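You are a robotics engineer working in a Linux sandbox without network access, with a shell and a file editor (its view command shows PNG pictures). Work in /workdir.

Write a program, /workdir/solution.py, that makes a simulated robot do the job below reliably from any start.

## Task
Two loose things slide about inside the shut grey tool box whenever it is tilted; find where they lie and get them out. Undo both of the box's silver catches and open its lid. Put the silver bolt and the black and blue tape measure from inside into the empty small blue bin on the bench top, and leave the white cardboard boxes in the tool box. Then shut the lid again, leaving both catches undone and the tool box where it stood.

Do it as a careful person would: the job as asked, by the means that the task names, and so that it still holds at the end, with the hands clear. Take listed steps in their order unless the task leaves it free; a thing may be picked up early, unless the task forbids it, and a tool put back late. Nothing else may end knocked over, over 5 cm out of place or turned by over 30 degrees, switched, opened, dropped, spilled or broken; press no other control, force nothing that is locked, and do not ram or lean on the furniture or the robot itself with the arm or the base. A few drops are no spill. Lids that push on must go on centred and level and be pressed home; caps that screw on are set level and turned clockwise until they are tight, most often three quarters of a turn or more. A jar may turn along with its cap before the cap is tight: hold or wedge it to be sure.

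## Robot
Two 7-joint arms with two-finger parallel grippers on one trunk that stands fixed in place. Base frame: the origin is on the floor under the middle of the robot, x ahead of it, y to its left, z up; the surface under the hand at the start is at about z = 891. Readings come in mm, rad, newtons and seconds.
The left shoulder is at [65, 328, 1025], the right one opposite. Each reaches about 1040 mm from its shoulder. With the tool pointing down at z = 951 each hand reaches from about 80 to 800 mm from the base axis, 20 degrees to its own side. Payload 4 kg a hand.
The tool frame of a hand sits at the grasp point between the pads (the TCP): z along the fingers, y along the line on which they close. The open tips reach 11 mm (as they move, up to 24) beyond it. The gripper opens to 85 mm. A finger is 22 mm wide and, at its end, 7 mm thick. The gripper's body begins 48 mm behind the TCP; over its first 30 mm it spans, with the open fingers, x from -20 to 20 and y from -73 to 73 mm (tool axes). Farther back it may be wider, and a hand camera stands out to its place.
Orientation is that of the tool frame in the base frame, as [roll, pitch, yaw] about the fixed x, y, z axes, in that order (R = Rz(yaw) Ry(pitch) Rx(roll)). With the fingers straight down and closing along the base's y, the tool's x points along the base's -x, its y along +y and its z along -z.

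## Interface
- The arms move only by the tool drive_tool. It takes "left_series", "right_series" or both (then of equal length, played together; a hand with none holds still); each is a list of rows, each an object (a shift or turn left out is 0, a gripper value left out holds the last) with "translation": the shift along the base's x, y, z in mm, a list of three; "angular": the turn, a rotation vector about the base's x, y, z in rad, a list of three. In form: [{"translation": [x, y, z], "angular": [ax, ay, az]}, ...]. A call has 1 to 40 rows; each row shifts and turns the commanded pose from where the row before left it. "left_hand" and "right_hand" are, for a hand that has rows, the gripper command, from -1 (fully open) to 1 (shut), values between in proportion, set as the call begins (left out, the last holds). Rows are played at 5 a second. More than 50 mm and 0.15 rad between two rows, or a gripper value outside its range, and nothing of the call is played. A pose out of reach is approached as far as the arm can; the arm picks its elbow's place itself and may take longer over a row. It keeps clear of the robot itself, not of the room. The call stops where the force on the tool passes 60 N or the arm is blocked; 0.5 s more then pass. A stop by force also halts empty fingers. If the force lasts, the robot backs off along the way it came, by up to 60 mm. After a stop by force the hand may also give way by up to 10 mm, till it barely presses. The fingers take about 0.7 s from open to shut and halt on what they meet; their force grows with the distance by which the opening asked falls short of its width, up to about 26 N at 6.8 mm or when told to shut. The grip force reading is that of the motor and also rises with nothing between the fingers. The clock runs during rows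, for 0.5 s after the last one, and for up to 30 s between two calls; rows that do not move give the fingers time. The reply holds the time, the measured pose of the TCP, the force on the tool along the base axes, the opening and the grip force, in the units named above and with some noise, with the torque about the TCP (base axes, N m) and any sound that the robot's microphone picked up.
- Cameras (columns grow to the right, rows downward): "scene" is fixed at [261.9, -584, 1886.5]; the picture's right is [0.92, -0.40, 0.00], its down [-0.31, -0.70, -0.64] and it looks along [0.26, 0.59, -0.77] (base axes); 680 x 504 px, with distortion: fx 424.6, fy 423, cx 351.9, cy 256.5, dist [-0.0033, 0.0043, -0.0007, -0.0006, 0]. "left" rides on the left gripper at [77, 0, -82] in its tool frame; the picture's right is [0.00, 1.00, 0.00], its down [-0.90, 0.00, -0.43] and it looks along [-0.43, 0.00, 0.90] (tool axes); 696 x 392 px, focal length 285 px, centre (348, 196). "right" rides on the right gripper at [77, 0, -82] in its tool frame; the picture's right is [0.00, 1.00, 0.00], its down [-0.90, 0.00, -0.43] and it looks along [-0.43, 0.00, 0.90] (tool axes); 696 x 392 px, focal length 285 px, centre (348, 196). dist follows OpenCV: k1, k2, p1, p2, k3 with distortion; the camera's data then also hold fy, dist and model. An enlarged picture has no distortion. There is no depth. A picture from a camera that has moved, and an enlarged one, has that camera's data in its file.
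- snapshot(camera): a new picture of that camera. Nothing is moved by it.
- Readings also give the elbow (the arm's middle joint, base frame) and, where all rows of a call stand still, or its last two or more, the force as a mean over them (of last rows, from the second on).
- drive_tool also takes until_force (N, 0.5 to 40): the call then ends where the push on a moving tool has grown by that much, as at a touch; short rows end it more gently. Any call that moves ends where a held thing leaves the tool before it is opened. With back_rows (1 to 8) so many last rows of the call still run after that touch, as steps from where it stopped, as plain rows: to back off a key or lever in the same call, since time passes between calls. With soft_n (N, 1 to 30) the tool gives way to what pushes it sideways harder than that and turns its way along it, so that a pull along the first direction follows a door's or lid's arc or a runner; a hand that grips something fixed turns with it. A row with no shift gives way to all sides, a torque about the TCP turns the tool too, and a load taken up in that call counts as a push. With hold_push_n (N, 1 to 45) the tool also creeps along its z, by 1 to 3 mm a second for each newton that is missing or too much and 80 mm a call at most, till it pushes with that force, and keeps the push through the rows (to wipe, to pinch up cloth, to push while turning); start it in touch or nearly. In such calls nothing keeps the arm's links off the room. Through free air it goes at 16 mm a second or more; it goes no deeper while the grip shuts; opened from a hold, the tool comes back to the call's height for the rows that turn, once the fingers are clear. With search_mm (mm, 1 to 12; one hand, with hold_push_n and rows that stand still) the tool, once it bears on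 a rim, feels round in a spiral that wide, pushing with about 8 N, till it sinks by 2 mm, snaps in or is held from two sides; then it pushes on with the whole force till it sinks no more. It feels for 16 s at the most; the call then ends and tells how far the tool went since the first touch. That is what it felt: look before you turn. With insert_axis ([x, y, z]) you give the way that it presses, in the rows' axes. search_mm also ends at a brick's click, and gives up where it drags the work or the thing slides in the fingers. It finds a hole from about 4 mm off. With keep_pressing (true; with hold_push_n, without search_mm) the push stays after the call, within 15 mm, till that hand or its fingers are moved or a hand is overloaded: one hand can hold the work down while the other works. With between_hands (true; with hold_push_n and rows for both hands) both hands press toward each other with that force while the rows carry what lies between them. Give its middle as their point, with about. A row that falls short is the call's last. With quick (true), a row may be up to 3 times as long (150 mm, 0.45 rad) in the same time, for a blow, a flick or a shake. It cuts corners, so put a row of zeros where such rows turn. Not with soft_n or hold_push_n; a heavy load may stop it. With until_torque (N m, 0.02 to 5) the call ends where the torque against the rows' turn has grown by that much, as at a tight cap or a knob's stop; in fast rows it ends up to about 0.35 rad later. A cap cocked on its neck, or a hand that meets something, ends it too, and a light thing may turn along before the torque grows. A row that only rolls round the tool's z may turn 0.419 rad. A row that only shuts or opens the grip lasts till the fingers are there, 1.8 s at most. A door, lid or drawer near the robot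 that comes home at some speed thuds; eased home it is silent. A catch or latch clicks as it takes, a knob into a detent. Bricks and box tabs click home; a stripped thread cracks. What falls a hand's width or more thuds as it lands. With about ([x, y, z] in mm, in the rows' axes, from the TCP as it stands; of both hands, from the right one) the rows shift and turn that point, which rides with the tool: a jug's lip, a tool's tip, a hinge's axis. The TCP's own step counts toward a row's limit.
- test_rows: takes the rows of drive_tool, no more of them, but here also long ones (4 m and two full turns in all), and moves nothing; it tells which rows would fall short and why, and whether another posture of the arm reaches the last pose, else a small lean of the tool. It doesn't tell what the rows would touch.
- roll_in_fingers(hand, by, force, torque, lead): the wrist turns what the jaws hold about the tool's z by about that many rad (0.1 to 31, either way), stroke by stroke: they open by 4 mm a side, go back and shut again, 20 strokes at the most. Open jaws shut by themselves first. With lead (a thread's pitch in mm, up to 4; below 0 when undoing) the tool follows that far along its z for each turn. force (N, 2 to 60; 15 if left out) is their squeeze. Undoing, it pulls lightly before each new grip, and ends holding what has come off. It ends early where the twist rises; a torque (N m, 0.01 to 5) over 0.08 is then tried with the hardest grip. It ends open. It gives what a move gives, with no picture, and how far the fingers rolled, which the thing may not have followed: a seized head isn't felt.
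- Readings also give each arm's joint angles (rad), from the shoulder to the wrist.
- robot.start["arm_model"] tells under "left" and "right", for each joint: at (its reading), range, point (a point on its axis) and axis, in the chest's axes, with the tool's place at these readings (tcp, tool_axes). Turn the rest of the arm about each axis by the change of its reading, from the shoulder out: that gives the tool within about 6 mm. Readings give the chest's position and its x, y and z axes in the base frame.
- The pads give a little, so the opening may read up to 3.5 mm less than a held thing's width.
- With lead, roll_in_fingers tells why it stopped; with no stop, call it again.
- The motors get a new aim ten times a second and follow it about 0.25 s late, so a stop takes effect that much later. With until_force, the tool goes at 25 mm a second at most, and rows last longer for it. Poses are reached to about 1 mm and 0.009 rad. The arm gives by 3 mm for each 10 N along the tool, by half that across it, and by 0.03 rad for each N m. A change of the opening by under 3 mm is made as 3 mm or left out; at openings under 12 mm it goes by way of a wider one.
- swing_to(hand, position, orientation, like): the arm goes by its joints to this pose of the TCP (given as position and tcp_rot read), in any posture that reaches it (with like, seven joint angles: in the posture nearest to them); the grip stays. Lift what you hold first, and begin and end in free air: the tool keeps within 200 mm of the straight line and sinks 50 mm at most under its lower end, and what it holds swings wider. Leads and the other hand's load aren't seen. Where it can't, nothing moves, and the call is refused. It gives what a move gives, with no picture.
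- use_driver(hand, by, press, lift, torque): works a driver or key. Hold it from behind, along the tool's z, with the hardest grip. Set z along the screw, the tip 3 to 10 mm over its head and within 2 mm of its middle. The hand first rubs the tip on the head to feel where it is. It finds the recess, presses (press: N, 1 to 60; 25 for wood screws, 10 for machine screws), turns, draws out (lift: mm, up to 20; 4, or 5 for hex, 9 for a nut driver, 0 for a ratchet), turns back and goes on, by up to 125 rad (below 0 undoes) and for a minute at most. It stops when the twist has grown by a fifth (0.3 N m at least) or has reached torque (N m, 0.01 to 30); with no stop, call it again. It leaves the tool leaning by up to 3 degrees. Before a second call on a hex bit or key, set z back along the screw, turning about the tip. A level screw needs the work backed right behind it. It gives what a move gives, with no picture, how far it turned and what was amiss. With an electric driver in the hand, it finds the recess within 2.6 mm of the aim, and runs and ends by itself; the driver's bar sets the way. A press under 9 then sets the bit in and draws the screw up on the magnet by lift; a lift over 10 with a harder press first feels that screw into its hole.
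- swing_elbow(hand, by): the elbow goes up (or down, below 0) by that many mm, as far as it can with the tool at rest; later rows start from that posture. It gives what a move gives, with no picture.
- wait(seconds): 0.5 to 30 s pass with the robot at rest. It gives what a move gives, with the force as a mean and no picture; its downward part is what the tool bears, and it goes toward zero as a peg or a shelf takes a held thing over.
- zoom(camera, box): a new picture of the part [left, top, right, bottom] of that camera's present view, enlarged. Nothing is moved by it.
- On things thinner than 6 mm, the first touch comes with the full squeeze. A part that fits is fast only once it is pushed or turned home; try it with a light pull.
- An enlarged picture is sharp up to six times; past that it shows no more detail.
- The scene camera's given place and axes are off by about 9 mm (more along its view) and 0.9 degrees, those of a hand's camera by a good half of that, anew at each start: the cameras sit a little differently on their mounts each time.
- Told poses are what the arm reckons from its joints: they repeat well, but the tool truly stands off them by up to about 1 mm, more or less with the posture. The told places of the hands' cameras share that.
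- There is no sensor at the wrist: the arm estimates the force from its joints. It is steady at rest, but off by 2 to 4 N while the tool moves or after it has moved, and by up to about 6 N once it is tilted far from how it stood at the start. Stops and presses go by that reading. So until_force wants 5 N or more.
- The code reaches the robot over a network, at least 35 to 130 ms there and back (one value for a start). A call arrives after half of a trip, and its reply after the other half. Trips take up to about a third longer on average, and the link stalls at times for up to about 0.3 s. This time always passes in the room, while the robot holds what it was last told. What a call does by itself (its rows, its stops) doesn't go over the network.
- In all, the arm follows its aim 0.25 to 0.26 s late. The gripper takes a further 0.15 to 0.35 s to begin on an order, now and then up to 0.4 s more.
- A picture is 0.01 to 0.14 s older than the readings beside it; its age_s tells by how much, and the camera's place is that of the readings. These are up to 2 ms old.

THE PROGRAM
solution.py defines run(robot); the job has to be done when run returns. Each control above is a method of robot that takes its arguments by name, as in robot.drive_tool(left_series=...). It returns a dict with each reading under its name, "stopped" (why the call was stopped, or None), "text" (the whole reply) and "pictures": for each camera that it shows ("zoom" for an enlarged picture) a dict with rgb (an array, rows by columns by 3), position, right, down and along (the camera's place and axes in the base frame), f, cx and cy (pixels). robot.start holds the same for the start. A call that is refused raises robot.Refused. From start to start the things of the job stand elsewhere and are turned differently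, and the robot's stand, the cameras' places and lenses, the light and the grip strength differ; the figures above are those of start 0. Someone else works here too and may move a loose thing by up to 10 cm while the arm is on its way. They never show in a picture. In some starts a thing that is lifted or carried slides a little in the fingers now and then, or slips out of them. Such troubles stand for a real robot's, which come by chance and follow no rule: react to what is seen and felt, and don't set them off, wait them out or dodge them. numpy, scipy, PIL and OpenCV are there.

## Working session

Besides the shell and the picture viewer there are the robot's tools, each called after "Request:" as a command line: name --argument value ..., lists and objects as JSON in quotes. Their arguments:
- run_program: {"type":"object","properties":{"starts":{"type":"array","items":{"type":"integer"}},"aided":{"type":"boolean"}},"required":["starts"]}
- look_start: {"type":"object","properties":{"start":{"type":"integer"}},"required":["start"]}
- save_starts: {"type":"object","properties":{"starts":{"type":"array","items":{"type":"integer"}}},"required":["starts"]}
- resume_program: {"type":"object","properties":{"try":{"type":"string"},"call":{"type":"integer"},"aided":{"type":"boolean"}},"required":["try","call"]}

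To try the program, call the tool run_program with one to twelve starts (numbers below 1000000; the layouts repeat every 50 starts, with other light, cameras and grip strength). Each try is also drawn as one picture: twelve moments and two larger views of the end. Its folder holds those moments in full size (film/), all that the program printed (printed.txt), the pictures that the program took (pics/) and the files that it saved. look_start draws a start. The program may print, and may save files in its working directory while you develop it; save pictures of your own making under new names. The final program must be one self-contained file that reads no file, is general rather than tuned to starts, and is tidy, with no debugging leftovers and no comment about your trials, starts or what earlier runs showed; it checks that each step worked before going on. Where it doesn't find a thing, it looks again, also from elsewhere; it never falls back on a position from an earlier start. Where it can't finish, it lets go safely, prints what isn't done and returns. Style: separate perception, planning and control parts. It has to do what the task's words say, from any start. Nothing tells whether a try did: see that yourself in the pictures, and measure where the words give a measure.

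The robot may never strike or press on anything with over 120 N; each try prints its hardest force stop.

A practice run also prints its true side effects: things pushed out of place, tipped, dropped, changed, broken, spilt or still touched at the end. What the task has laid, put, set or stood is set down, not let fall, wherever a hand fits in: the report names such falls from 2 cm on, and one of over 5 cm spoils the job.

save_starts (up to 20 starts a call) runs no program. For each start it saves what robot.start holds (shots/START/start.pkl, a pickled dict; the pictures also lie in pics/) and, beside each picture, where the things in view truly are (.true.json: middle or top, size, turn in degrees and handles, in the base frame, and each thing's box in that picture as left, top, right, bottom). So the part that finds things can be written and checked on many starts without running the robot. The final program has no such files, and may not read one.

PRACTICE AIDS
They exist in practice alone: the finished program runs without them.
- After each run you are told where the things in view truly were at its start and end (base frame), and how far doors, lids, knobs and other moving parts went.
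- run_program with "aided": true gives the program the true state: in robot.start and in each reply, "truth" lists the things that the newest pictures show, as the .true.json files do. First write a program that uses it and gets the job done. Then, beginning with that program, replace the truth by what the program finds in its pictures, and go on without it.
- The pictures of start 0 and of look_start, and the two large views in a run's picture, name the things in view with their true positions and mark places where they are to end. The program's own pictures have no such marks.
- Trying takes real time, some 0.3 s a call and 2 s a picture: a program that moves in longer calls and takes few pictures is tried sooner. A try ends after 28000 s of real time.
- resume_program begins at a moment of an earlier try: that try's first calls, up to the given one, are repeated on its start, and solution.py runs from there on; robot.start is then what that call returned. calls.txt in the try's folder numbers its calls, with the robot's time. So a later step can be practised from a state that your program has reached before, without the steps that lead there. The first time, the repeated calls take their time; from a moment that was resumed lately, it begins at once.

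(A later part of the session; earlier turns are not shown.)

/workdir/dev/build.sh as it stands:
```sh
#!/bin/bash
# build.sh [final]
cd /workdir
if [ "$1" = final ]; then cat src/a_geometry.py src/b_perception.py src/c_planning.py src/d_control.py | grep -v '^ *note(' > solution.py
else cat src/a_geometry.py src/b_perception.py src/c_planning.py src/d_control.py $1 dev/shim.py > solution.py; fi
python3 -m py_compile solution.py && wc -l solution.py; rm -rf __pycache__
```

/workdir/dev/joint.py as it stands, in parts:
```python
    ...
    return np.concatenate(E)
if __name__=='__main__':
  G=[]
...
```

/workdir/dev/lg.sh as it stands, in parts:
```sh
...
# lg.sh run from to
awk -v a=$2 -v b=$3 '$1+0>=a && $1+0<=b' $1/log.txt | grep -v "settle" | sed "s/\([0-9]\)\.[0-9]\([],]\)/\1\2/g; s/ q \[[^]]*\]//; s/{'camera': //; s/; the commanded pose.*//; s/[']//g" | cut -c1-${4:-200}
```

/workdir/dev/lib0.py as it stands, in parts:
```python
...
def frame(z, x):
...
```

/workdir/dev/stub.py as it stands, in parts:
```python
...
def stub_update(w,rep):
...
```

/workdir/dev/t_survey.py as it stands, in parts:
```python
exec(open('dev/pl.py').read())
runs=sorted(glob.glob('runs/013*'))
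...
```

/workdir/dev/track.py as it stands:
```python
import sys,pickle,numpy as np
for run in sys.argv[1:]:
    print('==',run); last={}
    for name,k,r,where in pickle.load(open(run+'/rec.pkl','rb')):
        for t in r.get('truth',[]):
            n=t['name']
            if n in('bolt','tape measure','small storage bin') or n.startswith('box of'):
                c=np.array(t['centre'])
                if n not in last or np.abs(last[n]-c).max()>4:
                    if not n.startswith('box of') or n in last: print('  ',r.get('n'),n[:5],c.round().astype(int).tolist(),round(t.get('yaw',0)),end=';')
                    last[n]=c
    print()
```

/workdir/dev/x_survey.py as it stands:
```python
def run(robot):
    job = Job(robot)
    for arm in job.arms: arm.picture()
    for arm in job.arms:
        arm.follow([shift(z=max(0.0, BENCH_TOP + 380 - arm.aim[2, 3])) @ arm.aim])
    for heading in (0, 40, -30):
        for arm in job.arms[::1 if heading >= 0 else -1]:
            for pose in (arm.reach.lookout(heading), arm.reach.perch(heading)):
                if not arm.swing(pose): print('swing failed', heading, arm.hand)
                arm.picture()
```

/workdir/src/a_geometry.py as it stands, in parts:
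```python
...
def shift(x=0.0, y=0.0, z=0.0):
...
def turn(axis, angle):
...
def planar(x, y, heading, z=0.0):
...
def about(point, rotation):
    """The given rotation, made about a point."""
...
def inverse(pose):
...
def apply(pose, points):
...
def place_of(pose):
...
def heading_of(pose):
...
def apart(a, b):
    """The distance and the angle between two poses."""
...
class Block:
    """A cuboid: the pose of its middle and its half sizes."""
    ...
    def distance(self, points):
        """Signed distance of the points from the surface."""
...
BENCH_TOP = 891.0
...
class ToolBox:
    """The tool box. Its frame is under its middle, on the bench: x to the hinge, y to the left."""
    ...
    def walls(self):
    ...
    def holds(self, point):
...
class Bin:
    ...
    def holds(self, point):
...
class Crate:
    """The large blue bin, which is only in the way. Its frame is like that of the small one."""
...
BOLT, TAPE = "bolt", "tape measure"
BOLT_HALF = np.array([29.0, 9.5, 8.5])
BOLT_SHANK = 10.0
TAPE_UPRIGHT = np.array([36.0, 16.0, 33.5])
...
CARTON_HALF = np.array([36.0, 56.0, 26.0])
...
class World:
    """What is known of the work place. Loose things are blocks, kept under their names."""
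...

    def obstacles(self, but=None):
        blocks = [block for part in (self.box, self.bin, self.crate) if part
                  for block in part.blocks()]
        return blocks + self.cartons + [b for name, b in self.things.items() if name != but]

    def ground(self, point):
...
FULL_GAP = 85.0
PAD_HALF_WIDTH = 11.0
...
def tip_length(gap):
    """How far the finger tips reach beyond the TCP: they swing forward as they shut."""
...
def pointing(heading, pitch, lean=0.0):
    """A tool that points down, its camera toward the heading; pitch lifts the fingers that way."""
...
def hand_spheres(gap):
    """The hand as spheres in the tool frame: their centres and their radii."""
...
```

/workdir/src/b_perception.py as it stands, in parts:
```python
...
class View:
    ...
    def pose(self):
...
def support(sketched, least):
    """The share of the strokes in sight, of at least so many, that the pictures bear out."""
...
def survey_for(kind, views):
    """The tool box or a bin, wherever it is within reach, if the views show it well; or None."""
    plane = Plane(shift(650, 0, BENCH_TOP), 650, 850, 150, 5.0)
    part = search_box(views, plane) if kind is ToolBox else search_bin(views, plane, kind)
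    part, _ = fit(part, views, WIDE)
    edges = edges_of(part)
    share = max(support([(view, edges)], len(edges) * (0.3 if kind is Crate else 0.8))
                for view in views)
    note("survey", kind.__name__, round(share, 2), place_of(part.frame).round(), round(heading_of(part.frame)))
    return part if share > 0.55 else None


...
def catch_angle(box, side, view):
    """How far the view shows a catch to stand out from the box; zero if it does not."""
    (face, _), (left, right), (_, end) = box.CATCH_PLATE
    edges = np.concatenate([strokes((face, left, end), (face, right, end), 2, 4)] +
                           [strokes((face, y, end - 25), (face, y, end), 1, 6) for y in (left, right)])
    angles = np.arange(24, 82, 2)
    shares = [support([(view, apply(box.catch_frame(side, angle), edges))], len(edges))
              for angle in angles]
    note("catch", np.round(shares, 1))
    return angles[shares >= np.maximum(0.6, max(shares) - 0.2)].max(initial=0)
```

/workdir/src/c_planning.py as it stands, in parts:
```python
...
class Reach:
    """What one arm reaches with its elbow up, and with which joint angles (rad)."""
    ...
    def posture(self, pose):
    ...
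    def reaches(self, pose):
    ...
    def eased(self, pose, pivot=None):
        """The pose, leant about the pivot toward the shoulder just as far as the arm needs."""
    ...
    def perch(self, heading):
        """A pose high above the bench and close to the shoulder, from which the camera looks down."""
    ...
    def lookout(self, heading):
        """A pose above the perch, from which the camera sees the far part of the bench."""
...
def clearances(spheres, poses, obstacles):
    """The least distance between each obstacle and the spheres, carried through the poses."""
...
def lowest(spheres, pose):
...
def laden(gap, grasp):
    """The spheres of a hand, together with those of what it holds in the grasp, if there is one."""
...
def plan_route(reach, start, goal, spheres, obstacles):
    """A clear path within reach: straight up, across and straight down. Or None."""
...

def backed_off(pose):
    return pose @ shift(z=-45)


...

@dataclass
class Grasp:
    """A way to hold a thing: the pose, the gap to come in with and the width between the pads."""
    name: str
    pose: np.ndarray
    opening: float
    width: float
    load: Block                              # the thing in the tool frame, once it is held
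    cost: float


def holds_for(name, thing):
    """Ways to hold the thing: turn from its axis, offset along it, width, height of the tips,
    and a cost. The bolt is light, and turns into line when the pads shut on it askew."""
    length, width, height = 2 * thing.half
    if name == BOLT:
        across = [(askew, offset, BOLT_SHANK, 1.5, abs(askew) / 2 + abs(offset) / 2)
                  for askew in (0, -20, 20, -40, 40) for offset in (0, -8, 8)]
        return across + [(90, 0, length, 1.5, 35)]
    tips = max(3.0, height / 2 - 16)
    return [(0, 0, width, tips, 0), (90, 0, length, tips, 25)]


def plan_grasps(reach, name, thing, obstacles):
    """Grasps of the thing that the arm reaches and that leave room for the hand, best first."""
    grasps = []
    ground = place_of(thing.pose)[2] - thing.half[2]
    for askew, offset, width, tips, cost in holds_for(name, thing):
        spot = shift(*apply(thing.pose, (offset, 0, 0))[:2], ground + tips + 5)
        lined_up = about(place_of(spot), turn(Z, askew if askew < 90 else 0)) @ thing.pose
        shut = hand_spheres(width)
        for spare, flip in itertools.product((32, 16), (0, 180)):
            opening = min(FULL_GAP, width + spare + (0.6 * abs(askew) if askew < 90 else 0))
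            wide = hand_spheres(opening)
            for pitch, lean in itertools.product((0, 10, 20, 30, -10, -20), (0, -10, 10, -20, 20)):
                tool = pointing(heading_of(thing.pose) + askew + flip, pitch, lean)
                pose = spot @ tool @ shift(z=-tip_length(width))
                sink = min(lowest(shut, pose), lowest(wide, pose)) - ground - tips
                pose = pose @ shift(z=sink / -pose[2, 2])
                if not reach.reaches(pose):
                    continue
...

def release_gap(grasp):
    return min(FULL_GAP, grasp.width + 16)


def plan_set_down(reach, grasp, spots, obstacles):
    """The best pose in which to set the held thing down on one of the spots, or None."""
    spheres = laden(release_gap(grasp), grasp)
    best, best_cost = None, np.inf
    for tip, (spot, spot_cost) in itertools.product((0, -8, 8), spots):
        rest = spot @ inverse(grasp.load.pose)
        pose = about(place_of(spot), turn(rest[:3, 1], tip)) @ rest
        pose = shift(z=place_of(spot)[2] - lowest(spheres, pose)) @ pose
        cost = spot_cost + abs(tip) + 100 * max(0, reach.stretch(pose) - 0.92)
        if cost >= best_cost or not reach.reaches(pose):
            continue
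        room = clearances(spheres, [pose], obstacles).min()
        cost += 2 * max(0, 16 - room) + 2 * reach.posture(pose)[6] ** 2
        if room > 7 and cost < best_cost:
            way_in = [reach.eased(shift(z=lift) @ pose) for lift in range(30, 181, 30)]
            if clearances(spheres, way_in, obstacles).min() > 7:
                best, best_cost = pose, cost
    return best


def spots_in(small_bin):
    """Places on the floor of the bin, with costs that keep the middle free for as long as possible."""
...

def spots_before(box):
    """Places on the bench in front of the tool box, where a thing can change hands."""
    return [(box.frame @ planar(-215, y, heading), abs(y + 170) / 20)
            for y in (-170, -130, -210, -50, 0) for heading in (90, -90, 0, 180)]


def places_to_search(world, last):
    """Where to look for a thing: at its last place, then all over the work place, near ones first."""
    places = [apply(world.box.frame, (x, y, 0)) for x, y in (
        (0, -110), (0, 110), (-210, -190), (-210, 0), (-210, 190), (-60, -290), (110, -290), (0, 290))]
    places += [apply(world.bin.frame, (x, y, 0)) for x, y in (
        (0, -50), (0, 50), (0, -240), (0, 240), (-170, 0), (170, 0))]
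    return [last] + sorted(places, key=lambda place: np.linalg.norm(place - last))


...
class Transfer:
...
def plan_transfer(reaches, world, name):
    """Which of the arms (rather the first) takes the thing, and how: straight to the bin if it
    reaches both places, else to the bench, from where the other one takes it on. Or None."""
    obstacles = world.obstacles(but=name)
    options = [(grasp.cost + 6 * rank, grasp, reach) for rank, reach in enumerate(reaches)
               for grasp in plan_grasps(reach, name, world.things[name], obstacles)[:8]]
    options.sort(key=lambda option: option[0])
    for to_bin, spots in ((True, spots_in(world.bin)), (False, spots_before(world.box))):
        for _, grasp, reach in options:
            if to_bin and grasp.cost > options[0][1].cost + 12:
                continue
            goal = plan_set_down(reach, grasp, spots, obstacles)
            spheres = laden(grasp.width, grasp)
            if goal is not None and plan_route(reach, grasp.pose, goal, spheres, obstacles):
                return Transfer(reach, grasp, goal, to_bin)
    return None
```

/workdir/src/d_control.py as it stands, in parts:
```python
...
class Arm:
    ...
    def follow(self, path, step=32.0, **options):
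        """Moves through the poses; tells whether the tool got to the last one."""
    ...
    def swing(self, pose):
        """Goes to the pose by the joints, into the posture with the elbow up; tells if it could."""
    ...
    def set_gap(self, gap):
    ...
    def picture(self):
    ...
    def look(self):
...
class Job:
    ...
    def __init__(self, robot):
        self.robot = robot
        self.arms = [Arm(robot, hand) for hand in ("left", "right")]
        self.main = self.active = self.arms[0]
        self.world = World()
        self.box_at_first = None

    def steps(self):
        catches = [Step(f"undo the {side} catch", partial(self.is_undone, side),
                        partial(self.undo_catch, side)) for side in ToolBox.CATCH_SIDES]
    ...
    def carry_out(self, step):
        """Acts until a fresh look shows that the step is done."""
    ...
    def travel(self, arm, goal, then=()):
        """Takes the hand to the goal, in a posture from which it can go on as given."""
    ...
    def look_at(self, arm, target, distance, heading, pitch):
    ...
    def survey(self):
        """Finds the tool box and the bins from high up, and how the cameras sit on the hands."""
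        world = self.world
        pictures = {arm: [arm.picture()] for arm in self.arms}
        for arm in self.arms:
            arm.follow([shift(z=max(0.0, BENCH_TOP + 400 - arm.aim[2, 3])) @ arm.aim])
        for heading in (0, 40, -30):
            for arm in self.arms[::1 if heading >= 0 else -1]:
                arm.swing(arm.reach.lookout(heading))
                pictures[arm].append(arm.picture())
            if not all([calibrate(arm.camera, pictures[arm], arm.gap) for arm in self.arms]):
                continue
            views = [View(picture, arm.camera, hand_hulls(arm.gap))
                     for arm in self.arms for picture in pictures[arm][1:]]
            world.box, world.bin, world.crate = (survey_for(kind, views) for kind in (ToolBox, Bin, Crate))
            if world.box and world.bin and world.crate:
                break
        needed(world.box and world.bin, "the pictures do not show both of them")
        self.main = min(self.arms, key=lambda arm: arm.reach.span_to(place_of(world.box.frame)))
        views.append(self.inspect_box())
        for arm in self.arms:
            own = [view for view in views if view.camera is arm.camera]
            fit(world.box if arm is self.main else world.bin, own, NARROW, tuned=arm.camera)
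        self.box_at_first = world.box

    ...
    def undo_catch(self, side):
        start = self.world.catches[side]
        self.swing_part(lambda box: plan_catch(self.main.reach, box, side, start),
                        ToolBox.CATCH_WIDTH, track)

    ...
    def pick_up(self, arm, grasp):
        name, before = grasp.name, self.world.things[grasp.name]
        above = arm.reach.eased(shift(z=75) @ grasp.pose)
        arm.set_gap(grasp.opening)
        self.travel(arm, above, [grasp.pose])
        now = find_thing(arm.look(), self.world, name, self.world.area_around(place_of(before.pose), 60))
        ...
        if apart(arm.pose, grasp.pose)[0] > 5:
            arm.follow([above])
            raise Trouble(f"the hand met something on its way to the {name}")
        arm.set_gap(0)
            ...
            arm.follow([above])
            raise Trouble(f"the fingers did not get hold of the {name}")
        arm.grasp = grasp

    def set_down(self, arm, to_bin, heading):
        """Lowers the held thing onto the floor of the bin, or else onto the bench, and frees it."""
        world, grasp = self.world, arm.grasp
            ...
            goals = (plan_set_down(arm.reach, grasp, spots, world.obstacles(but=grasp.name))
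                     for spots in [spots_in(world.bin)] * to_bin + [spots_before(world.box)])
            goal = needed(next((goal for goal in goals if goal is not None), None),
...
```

```bash
cd /workdir && python3 - <<'E'
def sub(p,old,new):
    s=open(p).read(); assert s.count(old)==1,(p,old,s.count(old)); open(p,'w').write(s.replace(old,new))
b='src/b_perception.py'; c='src/c_planning.py'; d='src/d_control.py'
sub(b,'''    share = max(support([(view, edges)], len(edges) * (0.3 if kind is Crate else 0.8))
                for view in views)
''','''    share = max(support([(view, edges)], 0.8 * len(edges)) for view in views)
''')
sub(b,"return part if share > 0.55 else None","return part if share > 0.66 else None")
sub(b,"np.maximum(0.6, max(shares) - 0.2)","np.maximum(0.76, max(shares) - 0.2)")
sub(d,'''            arm.follow([shift(z=max(0.0, BENCH_TOP + 400 - arm.aim[2, 3])) @ arm.aim])
''','''            arm.follow([shift(z=max(0.0, BENCH_TOP + 380 - arm.aim[2, 3])) @ arm.aim])
''')
sub(d,'''                arm.swing(arm.reach.lookout(heading))
                pictures[arm].append(arm.picture())
''','''                for pose in (arm.reach.lookout(heading), arm.reach.perch(heading)):
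                    arm.swing(pose)
                    pictures[arm].append(arm.picture())
''')
sub(d,'''        self.box_at_first = None

''','''        self.box_at_first = None
        self.leads = {side: itertools.cycle((0, 4, -4, 16)) for side in ToolBox.CATCH_SIDES}

''')
sub(d,'''        start = self.world.catches[side]
''','''        """After a pinch that failed, the fingers try farther along the arc, or less far."""
        start = self.world.catches[side] + next(self.leads[side])
''')
sub(c,'''    for to_bin, spots in ((True, spots_in(world.bin)), (False, spots_before(world.box))):
''','''    to_go = apart(world.things[name].pose, world.bin.frame)[0]
    halfway = [spot for spot in spots_before(world.box) if apart(spot[0], world.bin.frame)[0] < to_go - 50]
    for to_bin, spots in ((True, spots_in(world.bin)), (False, halfway)):
''')
E
python3 - <<'E'
import numpy as np
# distance check for relay rule: thing in box at right end vs relay spot
for bx,by in((-150,-615),(-225,-615),(-180,-560)):
  for t in((0,-50),(0,42),(-80,-180),(0,-180)):
    print(bx,by,t,round(np.hypot(t[0]-bx,t[1]-by)),[round(np.hypot(-215-bx,y-by)) for y in(-170,-130,-210)])
E
```

```text
-150 -615 (0, -50) 585 [450, 489, 410]
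-150 -615 (0, 42) 674 [450, 489, 410]
-150 -615 (-80, -180) 441 [450, 489, 410]
-150 -615 (0, -180) 460 [450, 489, 410]
-225 -615 (0, -50) 608 [445, 485, 405]
-225 -615 (0, 42) 694 [445, 485, 405]
-225 -615 (-80, -180) 459 [445, 485, 405]
-225 -615 (0, -180) 490 [445, 485, 405]
-180 -560 (0, -50) 541 [392, 431, 352]
-180 -560 (0, 42) 628 [392, 431, 352]
-180 -560 (-80, -180) 393 [392, 431, 352]
-180 -560 (0, -180) 420 [392, 431, 352]
```

```bash
cd /workdir && cat > dev/ed.py <<'E'
def sub(p,old,new):
    s=open(p).read(); assert s.count(old)==1,(p,old,s.count(old)); open(p,'w').write(s.replace(old,new))
a='src/a_geometry.py'; b='src/b_perception.py'; c='src/c_planning.py'; d='src/d_control.py'
E
python3 - <<'E'
exec(open('dev/ed.py').read())
sub(c,'''    to_go = apart(world.things[name].pose, world.bin.frame)[0]
''','''    pose = world.things[name].pose
    to_go = np.inf if world.box.holds(place_of(pose)) else apart(pose, world.bin.frame)[0]
''')
E
dev/build.sh
```

```text
1545 solution.py
```

Request:
run_program --starts '[3,20,1,6,2,70]' --aided true

```text
start 3: the program ran to its end; ended at 232 s after 128 calls; force stops 0; side effects: none; picture: runs/014_start3/film.png
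truly, at the start (base frame, mm): left tool box catch middle [434.0, 310.0, 1009.0], turned to 0.0 degrees (shut 0.0, open 80.0); right tool box catch middle [434.0, 90.0, 1009.0], turned to 0.0 degrees (shut 0.0, open 80.0); tool box lid middle [548.0, 200.0, 1057.0], turned to -0.0 degrees (shut 0.0, open 105.0); small storage bin middle [331.0, -326.0, 966.0], turned -3.0 degrees; tool box middle [553.0, 200.0, 954.0], turned -90.0 degrees
truly, at the end (base frame, mm): left tool box catch middle [418.0, 309.0, 979.0], turned to 80.0 degrees (shut 0.0, open 80.0); right tool box catch middle [419.0, 89.0, 979.0], turned to 80.0 degrees (shut 0.0, open 80.0); tool box lid middle [547.0, 199.0, 1057.0], turned to -0.0 degrees (shut 0.0, open 105.0); bolt middle [333.0, -283.0, 904.0], turned -94.0 degrees; small storage bin middle [331.0, -326.0, 966.0], turned -3.0 degrees; tape measure middle [330.0, -359.0, 928.0], turned 68.0 degrees
truly, parts that move: left tool box catch turns from 0 (shut) to 80 (open) degrees: 0 at the start, 0 to 80 on the way, 80 at the end; right tool box catch turns from 0 (shut) to 80 (open) degrees: 0 at the start, 0 to 80 on the way, 80 at the end; tool box lid turns from 0 (shut) to 105 (open) degrees: -0 at the start, -0 to 105 on the way, -0 at the end
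All steps are done. The tool box stands 1 mm and 0 degrees from where it stood.

start 20: the program ran to its end; ended at 355 s after 185 calls; force stops 0; side effects: none; picture: runs/014_start20/film.png
truly, at the start (base frame, mm): left tool box catch middle [477.0, 208.0, 1009.0], turned to 0.0 degrees (shut 0.0, open 80.0); right tool box catch middle [632.0, 52.0, 1009.0], turned to 0.0 degrees (shut 0.0, open 80.0); tool box lid middle [635.0, 210.0, 1057.0], turned to -0.0 degrees (shut 0.0, open 105.0); small storage bin middle [789.0, -242.0, 966.0], turned -128.0 degrees; tool box middle [639.0, 215.0, 954.0], turned -45.0 degrees
truly, at the end (base frame, mm): left tool box catch middle [467.0, 197.0, 979.0], turned to 80.0 degrees (shut 0.0, open 80.0); right tool box catch middle [622.0, 42.0, 979.0], turned to 80.0 degrees (shut 0.0, open 80.0); tool box lid middle [761.0, 336.0, 1110.0], turned to 105.0 degrees (shut 0.0, open 105.0); bolt middle [581.0, 60.0, 897.0], turned 129.0 degrees; small storage bin middle [789.0, -242.0, 966.0], turned -128.0 degrees; tape measure middle [757.0, -216.0, 928.0], turned -17.0 degrees
truly, parts that move: left tool box catch turns from 0 (shut) to 80 (open) degrees: 0 at the start, 0 to 80 on the way, 80 at the end; right tool box catch turns from 0 (shut) to 80 (open) degrees: 0 at the start, 0 to 80 on the way, 80 at the end; tool box lid turns from 0 (shut) to 105 (open) degrees: -0 at the start, -0 to 105 on the way, 105 at the end
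While trying to put the bolt into the bin: the bolt slipped out of the fingers.
While trying to put the bolt into the bin: the bolt slipped out of the fingers.
While trying to put the bolt into the bin: no hand can get at the bolt.
While trying to put the bolt into the bin: no hand can get at the bolt.
While trying to put the bolt into the bin: no hand can get at the bolt.
While trying to put the bolt into the bin: no hand can get at the bolt.
Stopped: no hand can get at the bolt. Not done: put the bolt into the bin; put the tape measure into the bin; shut the lid; see that the left catch is still undone; see that the right catch is still undone.

start 1: the program ran to its end; ended at 293 s after 152 calls; force stops 0; side effects: none; picture: runs/014_start1/film.png
truly, at the start (base frame, mm): left tool box catch middle [534.0, 310.0, 1009.0], turned to 0.0 degrees (shut 0.0, open 80.0); right tool box catch middle [534.0, 90.0, 1009.0], turned to 0.0 degrees (shut 0.0, open 80.0); tool box lid middle [648.0, 200.0, 1057.0], turned to -0.0 degrees (shut 0.0, open 105.0); small storage bin middle [470.0, -388.0, 966.0], turned 10.0 degrees; tool box middle [653.0, 200.0, 954.0], turned -90.0 degrees
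truly, at the end (base frame, mm): left tool box catch middle [520.0, 308.0, 979.0], turned to 80.0 degrees (shut 0.0, open 80.0); right tool box catch middle [520.0, 88.0, 979.0], turned to 80.0 degrees (shut 0.0, open 80.0); tool box lid middle [648.0, 199.0, 1057.0], turned to -0.0 degrees (shut 0.0, open 105.0); bolt middle [470.0, -392.0, 904.0], turned -82.0 degrees; small storage bin middle [470.0, -388.0, 966.0], turned 10.0 degrees; tape measure middle [458.0, -308.0, 928.0], turned 100.0 degrees
truly, parts that move: left tool box catch turns from 0 (shut) to 80 (open) degrees: 0 at the start, 0 to 80 on the way, 80 at the end; right tool box catch turns from 0 (shut) to 80 (open) degrees: 0 at the start, 0 to 80 on the way, 80 at the end; tool box lid turns from 0 (shut) to 105 (open) degrees: -0 at the start, -0 to 105 on the way, -0 at the end
All steps are done. The tool box stands 1 mm and 0 degrees from where it stood.

start 6: the program ran to its end; ended at 288 s after 152 calls; force stops 0; side effects: none; picture: runs/014_start6/film.png
truly, at the start (base frame, mm): left tool box catch middle [534.0, 260.0, 1009.0], turned to 0.0 degrees (shut 0.0, open 80.0); right tool box catch middle [534.0, 40.0, 1009.0], turned to 0.0 degrees (shut 0.0, open 80.0); tool box lid middle [648.0, 150.0, 1057.0], turned to -0.0 degrees (shut 0.0, open 105.0); small storage bin middle [478.0, -420.0, 966.0], turned 6.0 degrees; tool box middle [653.0, 150.0, 954.0], turned -90.0 degrees
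truly, at the end (base frame, mm): left tool box catch middle [518.0, 259.0, 979.0], turned to 80.0 degrees (shut 0.0, open 80.0); right tool box catch middle [518.0, 39.0, 979.0], turned to 80.0 degrees (shut 0.0, open 80.0); tool box lid middle [646.0, 149.0, 1057.0], turned to -0.0 degrees (shut 0.0, open 105.0); bolt middle [473.0, -373.0, 904.0], turned 115.0 degrees; small storage bin middle [478.0, -420.0, 966.0], turned 6.0 degrees; tape measure middle [483.0, -468.0, 928.0], turned 96.0 degrees
truly, parts that move: left tool box catch turns from 0 (shut) to 80 (open) degrees: 0 at the start, 0 to 80 on the way, 80 at the end; right tool box catch turns from 0 (shut) to 80 (open) degrees: 0 at the start, 0 to 80 on the way, 80 at the end; tool box lid turns from 0 (shut) to 105 (open) degrees: -0 at the start, -0 to 105 on the way, -0 at the end
All steps are done. The tool box stands 2 mm and 1 degrees from where it stood.

start 2: the program ran to its end; ended at 228 s after 128 calls; force stops 0; side effects: none; picture: runs/014_start2/film.png
truly, at the start (base frame, mm): left tool box catch middle [434.0, 310.0, 1009.0], turned to 0.0 degrees (shut 0.0, open 80.0); right tool box catch middle [434.0, 90.0, 1009.0], turned to 0.0 degrees (shut 0.0, open 80.0); tool box lid middle [548.0, 200.0, 1057.0], turned to -0.0 degrees (shut 0.0, open 105.0); small storage bin middle [345.0, -317.0, 966.0], turned 168.0 degrees; tool box middle [553.0, 200.0, 954.0], turned -90.0 degrees
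truly, at the end (base frame, mm): left tool box catch middle [418.0, 312.0, 979.0], turned to 80.0 degrees (shut 0.0, open 80.0); right tool box catch middle [416.0, 92.0, 979.0], turned to 80.0 degrees (shut 0.0, open 80.0); tool box lid middle [545.0, 201.0, 1057.0], turned to -0.0 degrees (shut 0.0, open 105.0); small storage bin middle [345.0, -317.0, 966.0], turned 168.0 degrees; tape measure middle [334.0, -362.0, 928.0], turned 78.0 degrees
truly, parts that move: left tool box catch turns from 0 (shut) to 80 (open) degrees: 0 at the start, 0 to 80 on the way, 80 at the end; right tool box catch turns from 0 (shut) to 80 (open) degrees: 0 at the start, 0 to 80 on the way, 80 at the end; tool box lid turns from 0 (shut) to 105 (open) degrees: -0 at the start, -0 to 105 on the way, -0 at the end
All steps are done. The tool box stands 3 mm and 0 degrees from where it stood.

start 70: the program ran to its end; ended at 321 s after 168 calls; force stops 0; side effects: none; picture: runs/014_start70/film.png
truly, at the start (base frame, mm): left tool box catch middle [477.0, 208.0, 1009.0], turned to 0.0 degrees (shut 0.0, open 80.0); right tool box catch middle [632.0, 52.0, 1009.0], turned to 0.0 degrees (shut 0.0, open 80.0); tool box lid middle [635.0, 210.0, 1057.0], turned to -0.0 degrees (shut 0.0, open 105.0); small storage bin middle [789.0, -242.0, 966.0], turned -128.0 degrees; tool box middle [639.0, 215.0, 954.0], turned -45.0 degrees
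truly, at the end (base frame, mm): left tool box catch middle [466.0, 198.0, 979.0], turned to 80.0 degrees (shut 0.0, open 80.0); right tool box catch middle [622.0, 42.0, 979.0], turned to 80.0 degrees (shut 0.0, open 80.0); tool box lid middle [635.0, 211.0, 1057.0], turned to -0.0 degrees (shut 0.0, open 105.0); bolt middle [758.0, -216.0, 904.0], turned -38.0 degrees; small storage bin middle [789.0, -242.0, 966.0], turned -128.0 degrees; tape measure middle [817.0, -259.0, 928.0], turned -17.0 degrees
truly, parts that move: left tool box catch turns from 0 (shut) to 80 (open) degrees: 0 at the start, 0 to 80 on the way, 80 at the end; right tool box catch turns from 0 (shut) to 80 (open) degrees: 0 at the start, 0 to 80 on the way, 80 at the end; tool box lid turns from 0 (shut) to 105 (open) degrees: -0 at the start, -0 to 105 on the way, -0 at the end
All steps are done. The tool box stands 4 mm and 0 degrees from where it stood.
```

```bash
cd /workdir && python3 dev/track.py runs/014_start2 runs/014_start20; grep -n "move" runs/014_start20/log.txt | head -1; awk '/^5[0-9] /,/^10[0-9] /' runs/014_start20/log.txt | sed "s/\([0-9]\)\.[0-9]\([],]\)/\1\2/g; s/ q \[[^]]*\]//; s/{'camera': //; s/; the commanded pose.*//; s/[']//g; s/carry_out.//" | cut -c1-170 | head -80
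```

```text
== runs/014_start2
   None small [345, -317, 966] 168;   56 bolt [550, 150, 904] -90;   56 tape  [549, 241, 928] -90;   72 bolt [341, -267, 1221] -104;   79 bolt [353, -276, 904] -103;   97 tape  [257, -245, 1219] 39;   104 tape  [334, -362, 928] 78;
== runs/014_start20
   None small [789, -242, 966] -128;   56 bolt [672, 176, 904] -45;   56 tape  [607, 241, 928] -45;   76 bolt [525, 25, 900] -46;   93 bolt [534, 22, 900] -45;   108 bolt [581, 60, 897] 129;   129 tape  [522, 25, 924] -45;   146 tape  [729, -239, 1224] -18;   153 tape  [757, -216, 928] -17;
79:62 carry_out/move/look_for/look_at/travel/follow l t 109.5 [636.0, 221.4, 1085.3] F [1.1, -1.4, 1.7] gap 85.1 0.1 q [-0.4, 0.8, -1.1, 1.0, 0.6, 1.5, 0.3] 
50 swing_lid/swing_part/set_gap l t 84.0 [548, 124, 1032] F [-3, 1, 2] gap 70.1 14.9 
51 swing_lid/swing_part/follow l t 86.0 [550, 125, 1054] F [-2, 1, -0] gap 70.1 14.6 
52 swing_lid/swing_part/follow l t 92.6 [723, 298, 1244] F [-0, 1, -4] gap 70.1 15.1 
53 swing_lid/swing_part/follow l t 95.0 [739, 314, 1241] F [-3, 0, -4] gap 70.1 14.7 
54 swing_lid/swing_part/set_gap l t 97.0 [739, 314, 1241] F [0, -1, 1] gap 85.1 0.1 
55 swing_lid/swing_part/follow l t 98.3 [716, 290, 1276] F [1, -3, 0] gap 85.1 0.1 
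56 swing_lid/look/picture left} [(bolt, [672, 176, 904], -45, 0), (small sto, [789, -242, 966], -128, 0), (tape meas, [607, 241, 928], -45, 1)]
track ToolBox 0.99 [636.5 213] 44.7 104.8
58 is_open/inspect_box/look_at/travel/follow l t 101.8 [586, 162, 1197] F [0, -0, 0] gap 85.1 0.0 
59 is_open/inspect_box/look_at/look/picture left} [(bolt, [672, 176, 904], -45, 0), (small sto, [789, -242, 966], -128, 0), (tape meas, [607, 241, 928], -45, 1)]
track ToolBox 0.88 [638.5 214] 44.9 104.8
60 is_in_bin/find/take_stock/inspect_box/look_at/look/picture left} [(bolt, [672, 176, 904], -45, 0), (small sto, [789, -242, 966], -128, 0), (tape meas, [607, 241, 928],
track ToolBox 0.89 [638.4 214] 44.8 104.7
tape 1.64 [608. 242. 895.]
tape 1.23 [610. 243. 895.]
bolt 0.94 [671. 180. 895.]
62 move/look_for/look_at/travel/follow l t 109.5 [636, 221, 1085] F [1, -1, 1] gap 85.1 0.1 
63 move/look_for/look_at/look/picture left} [(bolt, [672, 176, 904], -45, 0), (small sto, [789, -242, 966], -128, 0), (tape meas, [607, 241, 928], -45, 1)]
bolt 1.2 [670. 180. 895.]
64 move/pick_up/set_gap l t 111.8 [635, 221, 1085] F [1, -1, 1] gap 42.2 0.1 
66 move/pick_up/travel/follow l t 114.3 [671, 181, 996] F [0, -0, 1] gap 42.2 0.0 
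67 move/pick_up/look/picture left} [(bolt, [672, 176, 904], -45, 0), (small sto, [789, -242, 966], -128, 0), (tape meas, [607, 241, 928], -45, 1)]
bolt 0.87 [669. 181. 895.]
68 move/pick_up/follow l t 118.5 [670, 180, 921] F [0, 0, 0] gap 42.2 0.1 
69 move/pick_up/set_gap l t 120.5 [670, 180, 921] F [0, 0, 0] gap 9.6 24.2 
71 move/set_down/travel/follow l t 124.4 [522, 27, 1082] F [0, -0, -0] gap 9.6 24.7 
72 move/set_down/follow l t 132.1 [522, 27, 917] F [0, -0, 1] gap 9.6 24.9 ["stopped in row 9 (left hand): the force on the tool changed by as much as was asked
73 move/set_down/release/set_gap l t 133.3 [521, 27, 917] F [0, -0, 0] gap 26.2 0.0 
75 is_in_bin/find/look_for/look_at/travel/follow l t 136.4 [483, 67, 1080] F [-0, 0, -0] gap 26.2 0.0 
76 is_in_bin/find/look_for/look_at/look/picture left} [(bolt, [525, 25, 900], -46, 0), (small sto, [789, -242, 966], -128, 0), (tape meas, [607, 241, 928], -45, 1)]
bolt 1.14 [524.  27. 891.]
78 move/look_for/look_at/activate/travel/follow l t 143.5 [195, 619, 1354] F [0, -1, 0] gap 26.2 0.2 
80 move/look_for/look_at/travel/follow r t 150.4 [485, 67, 1079] F [-0, -0, 1] gap 85.1 0.0 
81 move/look_for/look_at/look/picture right} [(bolt, [525, 25, 900], -46, 0), (small sto, [789, -242, 966], -128, 0), (tape meas, [607, 241, 928], -45, 1)]
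bolt 1.04 [524.  24. 891.]
82 move/pick_up/set_gap r t 152.7 [485, 67, 1080] F [0, -0, 1] gap 41.6 0.1 
84 move/pick_up/travel/follow r t 155.4 [524, 25, 990] F [0, -1, 1] gap 41.6 0.0 
85 move/pick_up/look/picture right} [(bolt, [525, 25, 900], -46, 0), (small sto, [789, -242, 966], -128, 0), (tape meas, [607, 241, 928], -45, 1)]
bolt 1.25 [526.  23. 891.]
86 move/pick_up/follow r t 159.6 [524, 25, 915] F [1, -0, 1] gap 41.6 0.0 
87 move/pick_up/set_gap r t 161.0 [524, 25, 915] F [1, -0, 1] gap 9.6 24.4 
89 move/set_down/inspect_bin/look_at/travel/follow r t 162.6 [524, 26, 1031] F [0, 0, -0] gap 0.0 20.3 [stopped in row 5 (right hand): the held thing left the tool
90 let_go/release/set_gap r t 164.0 [524, 26, 1031] F [0, 0, 0] gap 25.9 0.1 
92 is_in_bin/find/look_for/look_at/travel/follow r t 166.3 [485, 64, 1081] F [1, -0, 1] gap 25.9 0.0 
93 is_in_bin/find/look_for/look_at/look/picture right} [(bolt, [534, 22, 900], -45, 0), (small sto, [789, -242, 966], -128, 0), (tape meas, [607, 241, 928], -45, 1)]
bolt 1.09 [532.  22. 891.]
95 move/look_for/look_at/travel/follow r t 168.7 [493, 60, 1081] F [0, 0, 2] gap 25.9 0.0 
96 move/look_for/look_at/look/picture right} [(bolt, [534, 22, 900], -45, 0), (small sto, [789, -242, 966], -128, 0), (tape meas, [607, 241, 928], -45, 1)]
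bolt 1.16 [533.  22. 891.]
97 move/pick_up/set_gap r t 170.7 [493, 61, 1081] F [0, 0, 2] gap 41.9 0.0 
99 move/pick_up/travel/follow r t 173.3 [532, 21, 992] F [0, -0, 2] gap 41.9 0.1 
100 move/pick_up/look/picture right} [(bolt, [534, 22, 900], -45, 0), (small sto, [789, -242, 966], -128, 0), (tape meas, [607, 241, 928], -45, 1)]
```

```bash
cd /workdir && cat > dev/lg.sh <<'E'
#!/bin/bash
# lg.sh run from to [width]
awk -v a=$2 -v b=$3 '$1+0>0{n=$1+0} n>=a && n<=b' $1/log.txt | sed "s/\([0-9]\)\.[0-9]\([],]\)/\1\2/g; s/ q \[[^]]*\]//; s/{'camera': //; s/; the commanded pose.*//; s/[']//g; s/carry_out.//; s/(small sto[^)]*),\?//; s/look_at.//; s/look.picture/PIC/;s/travel.follow/TRAVEL/" | cut -c1-${4:-170}
E
dev/lg.sh runs/014_start20 101 112; python3 dev/rec.py runs/014_start20 2 1 100 108
```

```text
101 move/pick_up/follow r t 177.5 [532, 22, 917] F [0, -0, 1] gap 41.9 0.0 
102 move/pick_up/set_gap r t 179.4 [532, 22, 917] F [0, -0, 1] gap 9.6 24.8 
104 move/set_down/inspect_bin/TRAVEL r t 181.1 [532, 22, 1055] F [1, -1, 0] gap 0.0 19.2 [stopped in row 5 (right hand): the held thing left the tool
105 let_go/release/set_gap r t 182.3 [532, 22, 1055] F [1, -1, 0] gap 25.9 0.0 
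107 is_in_bin/find/look_for/TRAVEL r t 184.6 [493, 61, 1081] F [1, -0, 2] gap 25.9 0.1 
108 is_in_bin/find/look_for/PIC right} [(bolt, [581, 60, 897], 129, 120),  (tape meas, [607, 241, 928], -45, 1)]
bolt 1.0 [579.  58. 891.]
110 move/is_in_bin/find/take_stock/inspect_box/activate/TRAVEL r t 198.2 [194, -619, 1354] F [0, 1, 1] gap 25.9 0.1 
112 move/is_in_bin/find/take_stock/inspect_box/TRAVEL l t 203.9 [587, 161, 1195] F [2, -0, 1] gap 26.2 0.0 
```

View /workdir/m.png

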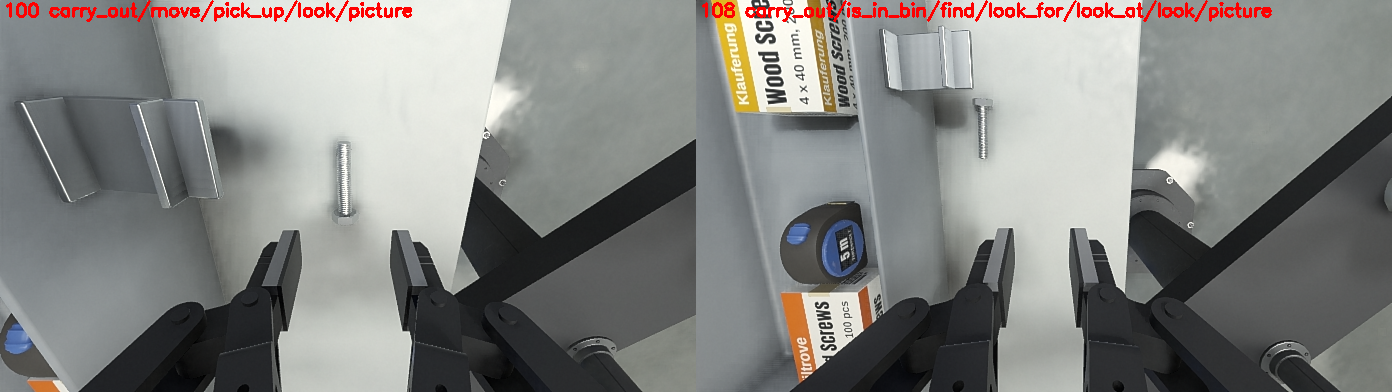

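```bash
cd /workdir && python3 - <<'E'
exec(open('dev/ed.py').read())
s=open(c).read()
old=s[s.index("@dataclass\nclass Grasp:"):s.index("def release_gap")]
new='''@dataclass
class Hold:
    """Where the pads take a thing: turned from its axis, and off its middle along that axis."""
    askew: float
    offset: float
    width: float                             # between the pads, once they have shut
    tips: tuple                              # least and greatest height of the tips over the ground
    cost: float


@dataclass
class Grasp:
    """A way to take a thing: the pose, the one to come from, and the gap to come in with."""
    name: str
    pose: np.ndarray
    above: np.ndarray
    opening: float
    width: float
    load: Block                              # the thing in the tool frame, once it is held
    cost: float


def holds_for(name, thing):
    """Ways to hold the thing, best first. The bolt is light, and turns into line when the pads
    shut on it askew."""
    length, width, height = 2 * thing.half
    if name == TAPE:
        tips = max(3.0, height / 2 - 16), height / 2 - 4
        return [Hold(0, 0, width, tips, 0), Hold(90, 0, length, tips, 25)]
    holds = [Hold(askew, offset, BOLT_SHANK, (1.5, 4.6), abs(askew) / 2 + abs(offset) / 2)
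             for askew in range(-60, 61, 20) for offset in (0, -9, 9)]
    return sorted(holds, key=lambda hold: hold.cost) + [Hold(90, 0, length, (1.5, 4.6), 35)]


def grasps_for(reach, name, thing, hold, obstacles):
    """The grasps with that hold which the arm reaches and which leave room for the hand."""
    ground = place_of(thing.pose)[2] - thing.half[2]
    spot = shift(*apply(thing.pose, (hold.offset, 0, 0))[:2], ground + hold.tips[0] + 5)
    swing = hold.askew if hold.askew < 90 else 0
    lined_up = about(place_of(spot), turn(Z, swing)) @ thing.pose
    shut, tip = hand_spheres(hold.width), tip_length(hold.width)
    for spare, flip in itertools.product((32, 16), (0, 180)):
        opening = min(FULL_GAP, hold.width + spare + 0.6 * abs(swing))
        wide = hand_spheres(opening)
        for pitch, lean in itertools.product(range(-40, 51, 10), range(-20, 21, 10)):
            tool = pointing(heading_of(thing.pose) + hold.askew + flip, pitch, lean)
            pose = spot @ tool @ shift(np.clip(0.3 * pitch, -6, 6), 0, -tip)
            sink = min(lowest(shut, pose), lowest(wide, pose)) - ground - hold.tips[0]
            pose = pose @ shift(z=sink / -pose[2, 2])
            corners = apply(pose, [(x, 0, tip) for x in (-PAD_HALF_WIDTH, PAD_HALF_WIDTH)])
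            if corners[:, 2].min() > ground + hold.tips[1] or not reach.reaches(pose):
                continue
            above = reach.eased(backed_off(pose, 75))
            room = clearances(wide, [pose, backed_off(pose, 35), above], obstacles).min()
            if room > 2:
                cost = (hold.cost + abs(pitch) / 5 + abs(lean) + (32 - spare) / 2
                        + 2 * max(0, 10 - room) + 2 * abs(reach.posture(pose)[6]))
                load = Block(inverse(pose) @ lined_up, thing.half)
                yield Grasp(name, pose, above, opening, hold.width, load, cost)


def plan_grasps(reach, name, thing, obstacles):
    """The best grasps of the thing with that arm."""
    grasps = []
    for hold in holds_for(name, thing):
        if sum(grasp.cost < hold.cost + 15 for grasp in grasps) < 4:
            grasps += grasps_for(reach, name, thing, hold, obstacles)
    return sorted(grasps, key=lambda grasp: grasp.cost)[:8]


'''
sub(c,old,new)
sub(c,'''def backed_off(pose):
    return pose @ shift(z=-45)''','''def backed_off(pose, by=45.0):
    return pose @ shift(z=-by)''')
sub(c,"itertools.product((0, -8, 8), spots)","itertools.product((0, -8, 8, -16, 16, -24, 24), spots)")
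s=open(c).read()
old=s[s.index("def spots_before(box):"):s.index("def places_to_search")]
new='''def spots_between(world):
    """The roomiest places on the bench between the tool box and the bin, with costs. There a
    thing can change hands."""
    corners = np.concatenate([block.corners() for block in world.box.walls() + world.bin.blocks()])
    between = cv2.convexHull(np.float32(corners[:, :2]))
    points = apply(world.box.frame, [(x, y, 80) for x in range(-400, 0, 25) for y in range(-500, 500, 25)])
    room = np.min([block.distance(points) for block in world.fixtures()]
                  + [[30 + cv2.pointPolygonTest(between, point[:2], True) for point in points]], axis=0)
    return [(planar(*points[i, :2], heading_of(world.box.frame) + heading, BENCH_TOP), 30 - room[i] / 4)
            for i in np.argsort(-room)[:10] for heading in range(0, 360, 45)]


'''
sub(c,old,new)
s=open(c).read()
old=s[s.index("    options = [(grasp.cost + 6"):]
new='''    options = [(grasp.cost + 6 * rank, grasp, reach) for rank, reach in enumerate(reaches)
               for grasp in plan_grasps(reach, name, world.things[name], obstacles)]
    options.sort(key=lambda option: option[0])
    for to_bin, spots in ((True, spots_in(world.bin)), (False, spots_between(world))):
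        for cost, grasp, reach in options:
            if to_bin and cost > options[0][0] + 24:
                break
            goal = plan_set_down(reach, grasp, spots, obstacles)
            if goal is None or np.all(np.less(apart(goal, grasp.pose), (15, 20))):
                continue
            if plan_route(reach, grasp.above, goal, laden(grasp.width, grasp), obstacles):
                return Transfer(reach, grasp, goal, to_bin)
    return None
'''
sub(c,old,new)
sub(a,'''    def obstacles(self, but=None):
        blocks = [block for part in (self.box, self.bin, self.crate) if part
                  for block in part.blocks()]
        return blocks + self.cartons + [b for name, b in self.things.items() if name != but]
''','''    def fixtures(self):
        return [block for part in (self.box, self.bin, self.crate) if part for block in part.blocks()]

    def obstacles(self, but=None):
        return self.fixtures() + self.cartons + [b for name, b in self.things.items() if name != but]
''')
sub(d,"[spots_before(world.box)]","[spots_between(world)]")
sub(d,'''        above = arm.reach.eased(shift(z=75) @ grasp.pose)
        arm.set_gap(grasp.opening)
        self.travel(arm, above, [grasp.pose])''','''        arm.set_gap(grasp.opening)
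        self.travel(arm, grasp.above, [grasp.pose])''')
s=open(d).read(); s=s.replace("arm.follow([above])","arm.follow([grasp.above])"); open(d,'w').write(s)
sub(d,'''        arm.grasp = grasp

''','''        arm.grasp = grasp
        arm.follow([grasp.above])

''')
E
cat > dev/t_plan.py <<'E'
exec(open('dev/pl.py').read())
import json
def layout(n):
    st=pickle.load(open(f'shots/{n}/start.pkl','rb')); w=World()
    for f in glob.glob(f'shots/{n}/pics/*.true.json'):
        T=json.load(open(f)); T=T if isinstance(T,list) else T['things']
        stub_update(w,{'truth':T})
    w.crate=Crate(w.box.frame@planar(272,-570,92)); w.box.lid_angle=105
    f=w.box.frame
    w.cartons=[Block(f@planar(4,-136,90,30),CARTON_HALF),Block(f@planar(0,136,90,30),CARTON_HALF)]
    w.things={BOLT:Block(f@planar(0,-50,90,12.5),BOLT_HALF),TAPE:Block(f@planar(0,42,90,37.5),TAPE_UPRIGHT)}
    return w,[Reach(st,h) for h in('left','right')]
def desc(w,R,t):
    if t is None: return 'NONE'
    g=t.grasp; tilt=np.degrees(np.arccos(-g.pose[2,2]))
    o=f"{'LR'[R.index(t.reach)]} c{g.cost:.0f} t{tilt:.0f} l{np.degrees(np.arcsin(g.pose[2,1])):.0f} o{g.opening:.0f}"
    return o+(' bin' if t.to_bin else ' bench'+str(apply(inverse(w.box.frame),place_of(t.goal@g.load.pose))[:2].round()))
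def chain(w,R,name,act=0):
    out=[]
    for k in range(3):
        t=plan_transfer([R[act],R[1-act]],w,name); out.append(desc(w,R,t))
        if t is None: return out,False,act
        act=R.index(t.reach); h=t.goal@t.grasp.load.pose
        w.things[name]=Block(planar(*place_of(h)[:2],heading_of(h),w.ground(place_of(h))+t.grasp.load.half[2]),t.grasp.load.half)
        if t.to_bin: return out,True,act
    return out,False,act
def one(n):
    w,R=layout(n); t=time.time(); a,ok,act=chain(w,R,BOLT); b,ok2,_=chain(w,R,TAPE,act)
    return f"{n} {'' if ok and ok2 else 'FAIL'} {' > '.join(a)} | {' > '.join(b)} {time.time()-t:.0f}s"
if __name__=='__main__':
    from multiprocessing import Pool
    cv2.setNumThreads(1)
    with Pool(2) as p:
        for o in p.imap(one,range(50)): print(o)
E
export OMP_NUM_THREADS=1 OPENBLAS_NUM_THREADS=1; python3 dev/t_plan.py
```

```text
0  L c2 t0 l0 o42 bin | L c6 t20 l0 o64 bin 1s
1  L c5 t10 l0 o42 bin | R c10 t40 l0 o64 bin 1s
2  L c2 t0 l0 o42 bin | L c3 t0 l0 o64 bin 1s
3  L c2 t0 l0 o42 bin | L c3 t0 l0 o64 bin 1s
4  L c2 t0 l0 o42 bin | L c3 t0 l0 o64 bin 1s
5  L c3 t0 l0 o42 bin | L c3 t0 l0 o64 bin 1s
6  R c6 t20 l0 o42 bin | R c8 t30 l0 o64 bin 1s
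7  L c2 t0 l0 o42 bin | L c3 t0 l0 o64 bin 1s
8  R c4 t10 l0 o42 bin | R c6 t20 l0 o64 bin 1s
9  L c3 t0 l0 o42 bin | L c3 t0 l0 o64 bin 1s
10  L c5 t10 l0 o42 bin | L c6 t20 l0 o64 bin 1s
11  L c3 t0 l0 o42 bin | L c3 t0 l0 o64 bin 1s
12  L c2 t0 l0 o42 bin | L c3 t0 l0 o64 bin 1s
13  L c3 t0 l0 o42 bin | L c3 t0 l0 o64 bin 1s
14  L c3 t0 l0 o42 bin | L c3 t0 l0 o64 bin 1s
15  L c3 t0 l0 o42 bin | L c3 t0 l0 o64 bin 1s
16  L c3 t0 l0 o42 bin | L c5 t10 l0 o64 bin 1s
17  L c2 t0 l0 o42 bin | L c3 t0 l0 o64 bin 1s
18  L c2 t0 l0 o42 bin | L c3 t0 l0 o64 bin 1s
19  L c2 t0 l0 o42 bin | L c5 t10 l0 o64 bin 1s
20  L c1 t0 l0 o42 bench[-225. -175.] > R c4 t0 l0 o42 bin | L c1 t0 l0 o64 bench[-25. -25.] > L c3 t10 l0 o64 bench[-225. -175.] > R c4 t0 l0 o64 bin 3s
21  L c2 t0 l0 o42 bin | L c3 t0 l0 o64 bin 1s
22  L c5 t10 l0 o42 bin | R c10 t40 l0 o64 bin 1s
23  L c2 t0 l0 o42 bin | L c3 t0 l0 o64 bin 1s
24  L c3 t0 l0 o42 bin | L c3 t0 l0 o64 bin 1s
25  L c2 t0 l0 o42 bin | L c3 t0 l0 o64 bin 1s
26  L c2 t0 l0 o42 bin | L c3 t0 l0 o64 bin 1s
27  L c3 t0 l0 o42 bin | L c3 t0 l0 o64 bin 1s
28  L c2 t0 l0 o42 bin | L c3 t0 l0 o64 bin 1s
29  R c14 t14 l10 o42 bin | R c10 t40 l0 o64 bin 1s
30  L c3 t0 l0 o42 bin | L c3 t0 l0 o64 bin 1s
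31  L c2 t0 l0 o42 bin | L c3 t0 l0 o64 bin 1s
32  L c3 t0 l0 o42 bin | L c3 t0 l0 o64 bin 1s
33  L c2 t0 l0 o42 bin | L c3 t0 l0 o64 bin 1s
34  L c2 t0 l0 o42 bin | L c3 t0 l0 o64 bin 1s
35  L c3 t0 l0 o42 bin | L c3 t0 l0 o64 bin 1s
36  L c3 t0 l0 o42 bin | L c3 t0 l0 o64 bin 1s
37  L c5 t10 l0 o42 bin | L c6 t20 l0 o64 bin 2s
38  L c2 t0 l0 o42 bin | L c3 t0 l0 o64 bin 1s
39  L c7 t20 l0 o42 bin | R c8 t30 l0 o64 bin 1s
40  L c2 t0 l0 o42 bin | L c3 t0 l0 o64 bin 1s
41  L c2 t0 l0 o42 bin | L c3 t0 l0 o64 bin 1s
42  L c2 t0 l0 o42 bin | L c6 t20 l0 o64 bin 1s
43  L c2 t0 l0 o42 bin | L c5 t10 l0 o64 bin 1s
44  L c2 t0 l0 o42 bin | L c3 t0 l0 o64 bin 1s
45  L c2 t0 l0 o42 bin | L c5 t10 l0 o64 bin 1s
46  L c2 t0 l0 o42 bin | L c3 t0 l0 o64 bin 1s
47  L c2 t0 l0 o42 bin | L c3 t0 l0 o64 bin 1s
48  L c3 t0 l0 o42 bin | L c5 t10 l0 o64 bin 1s
49  L c3 t0 l0 o42 bin | L c3 t0 l0 o64 bin 1s
```

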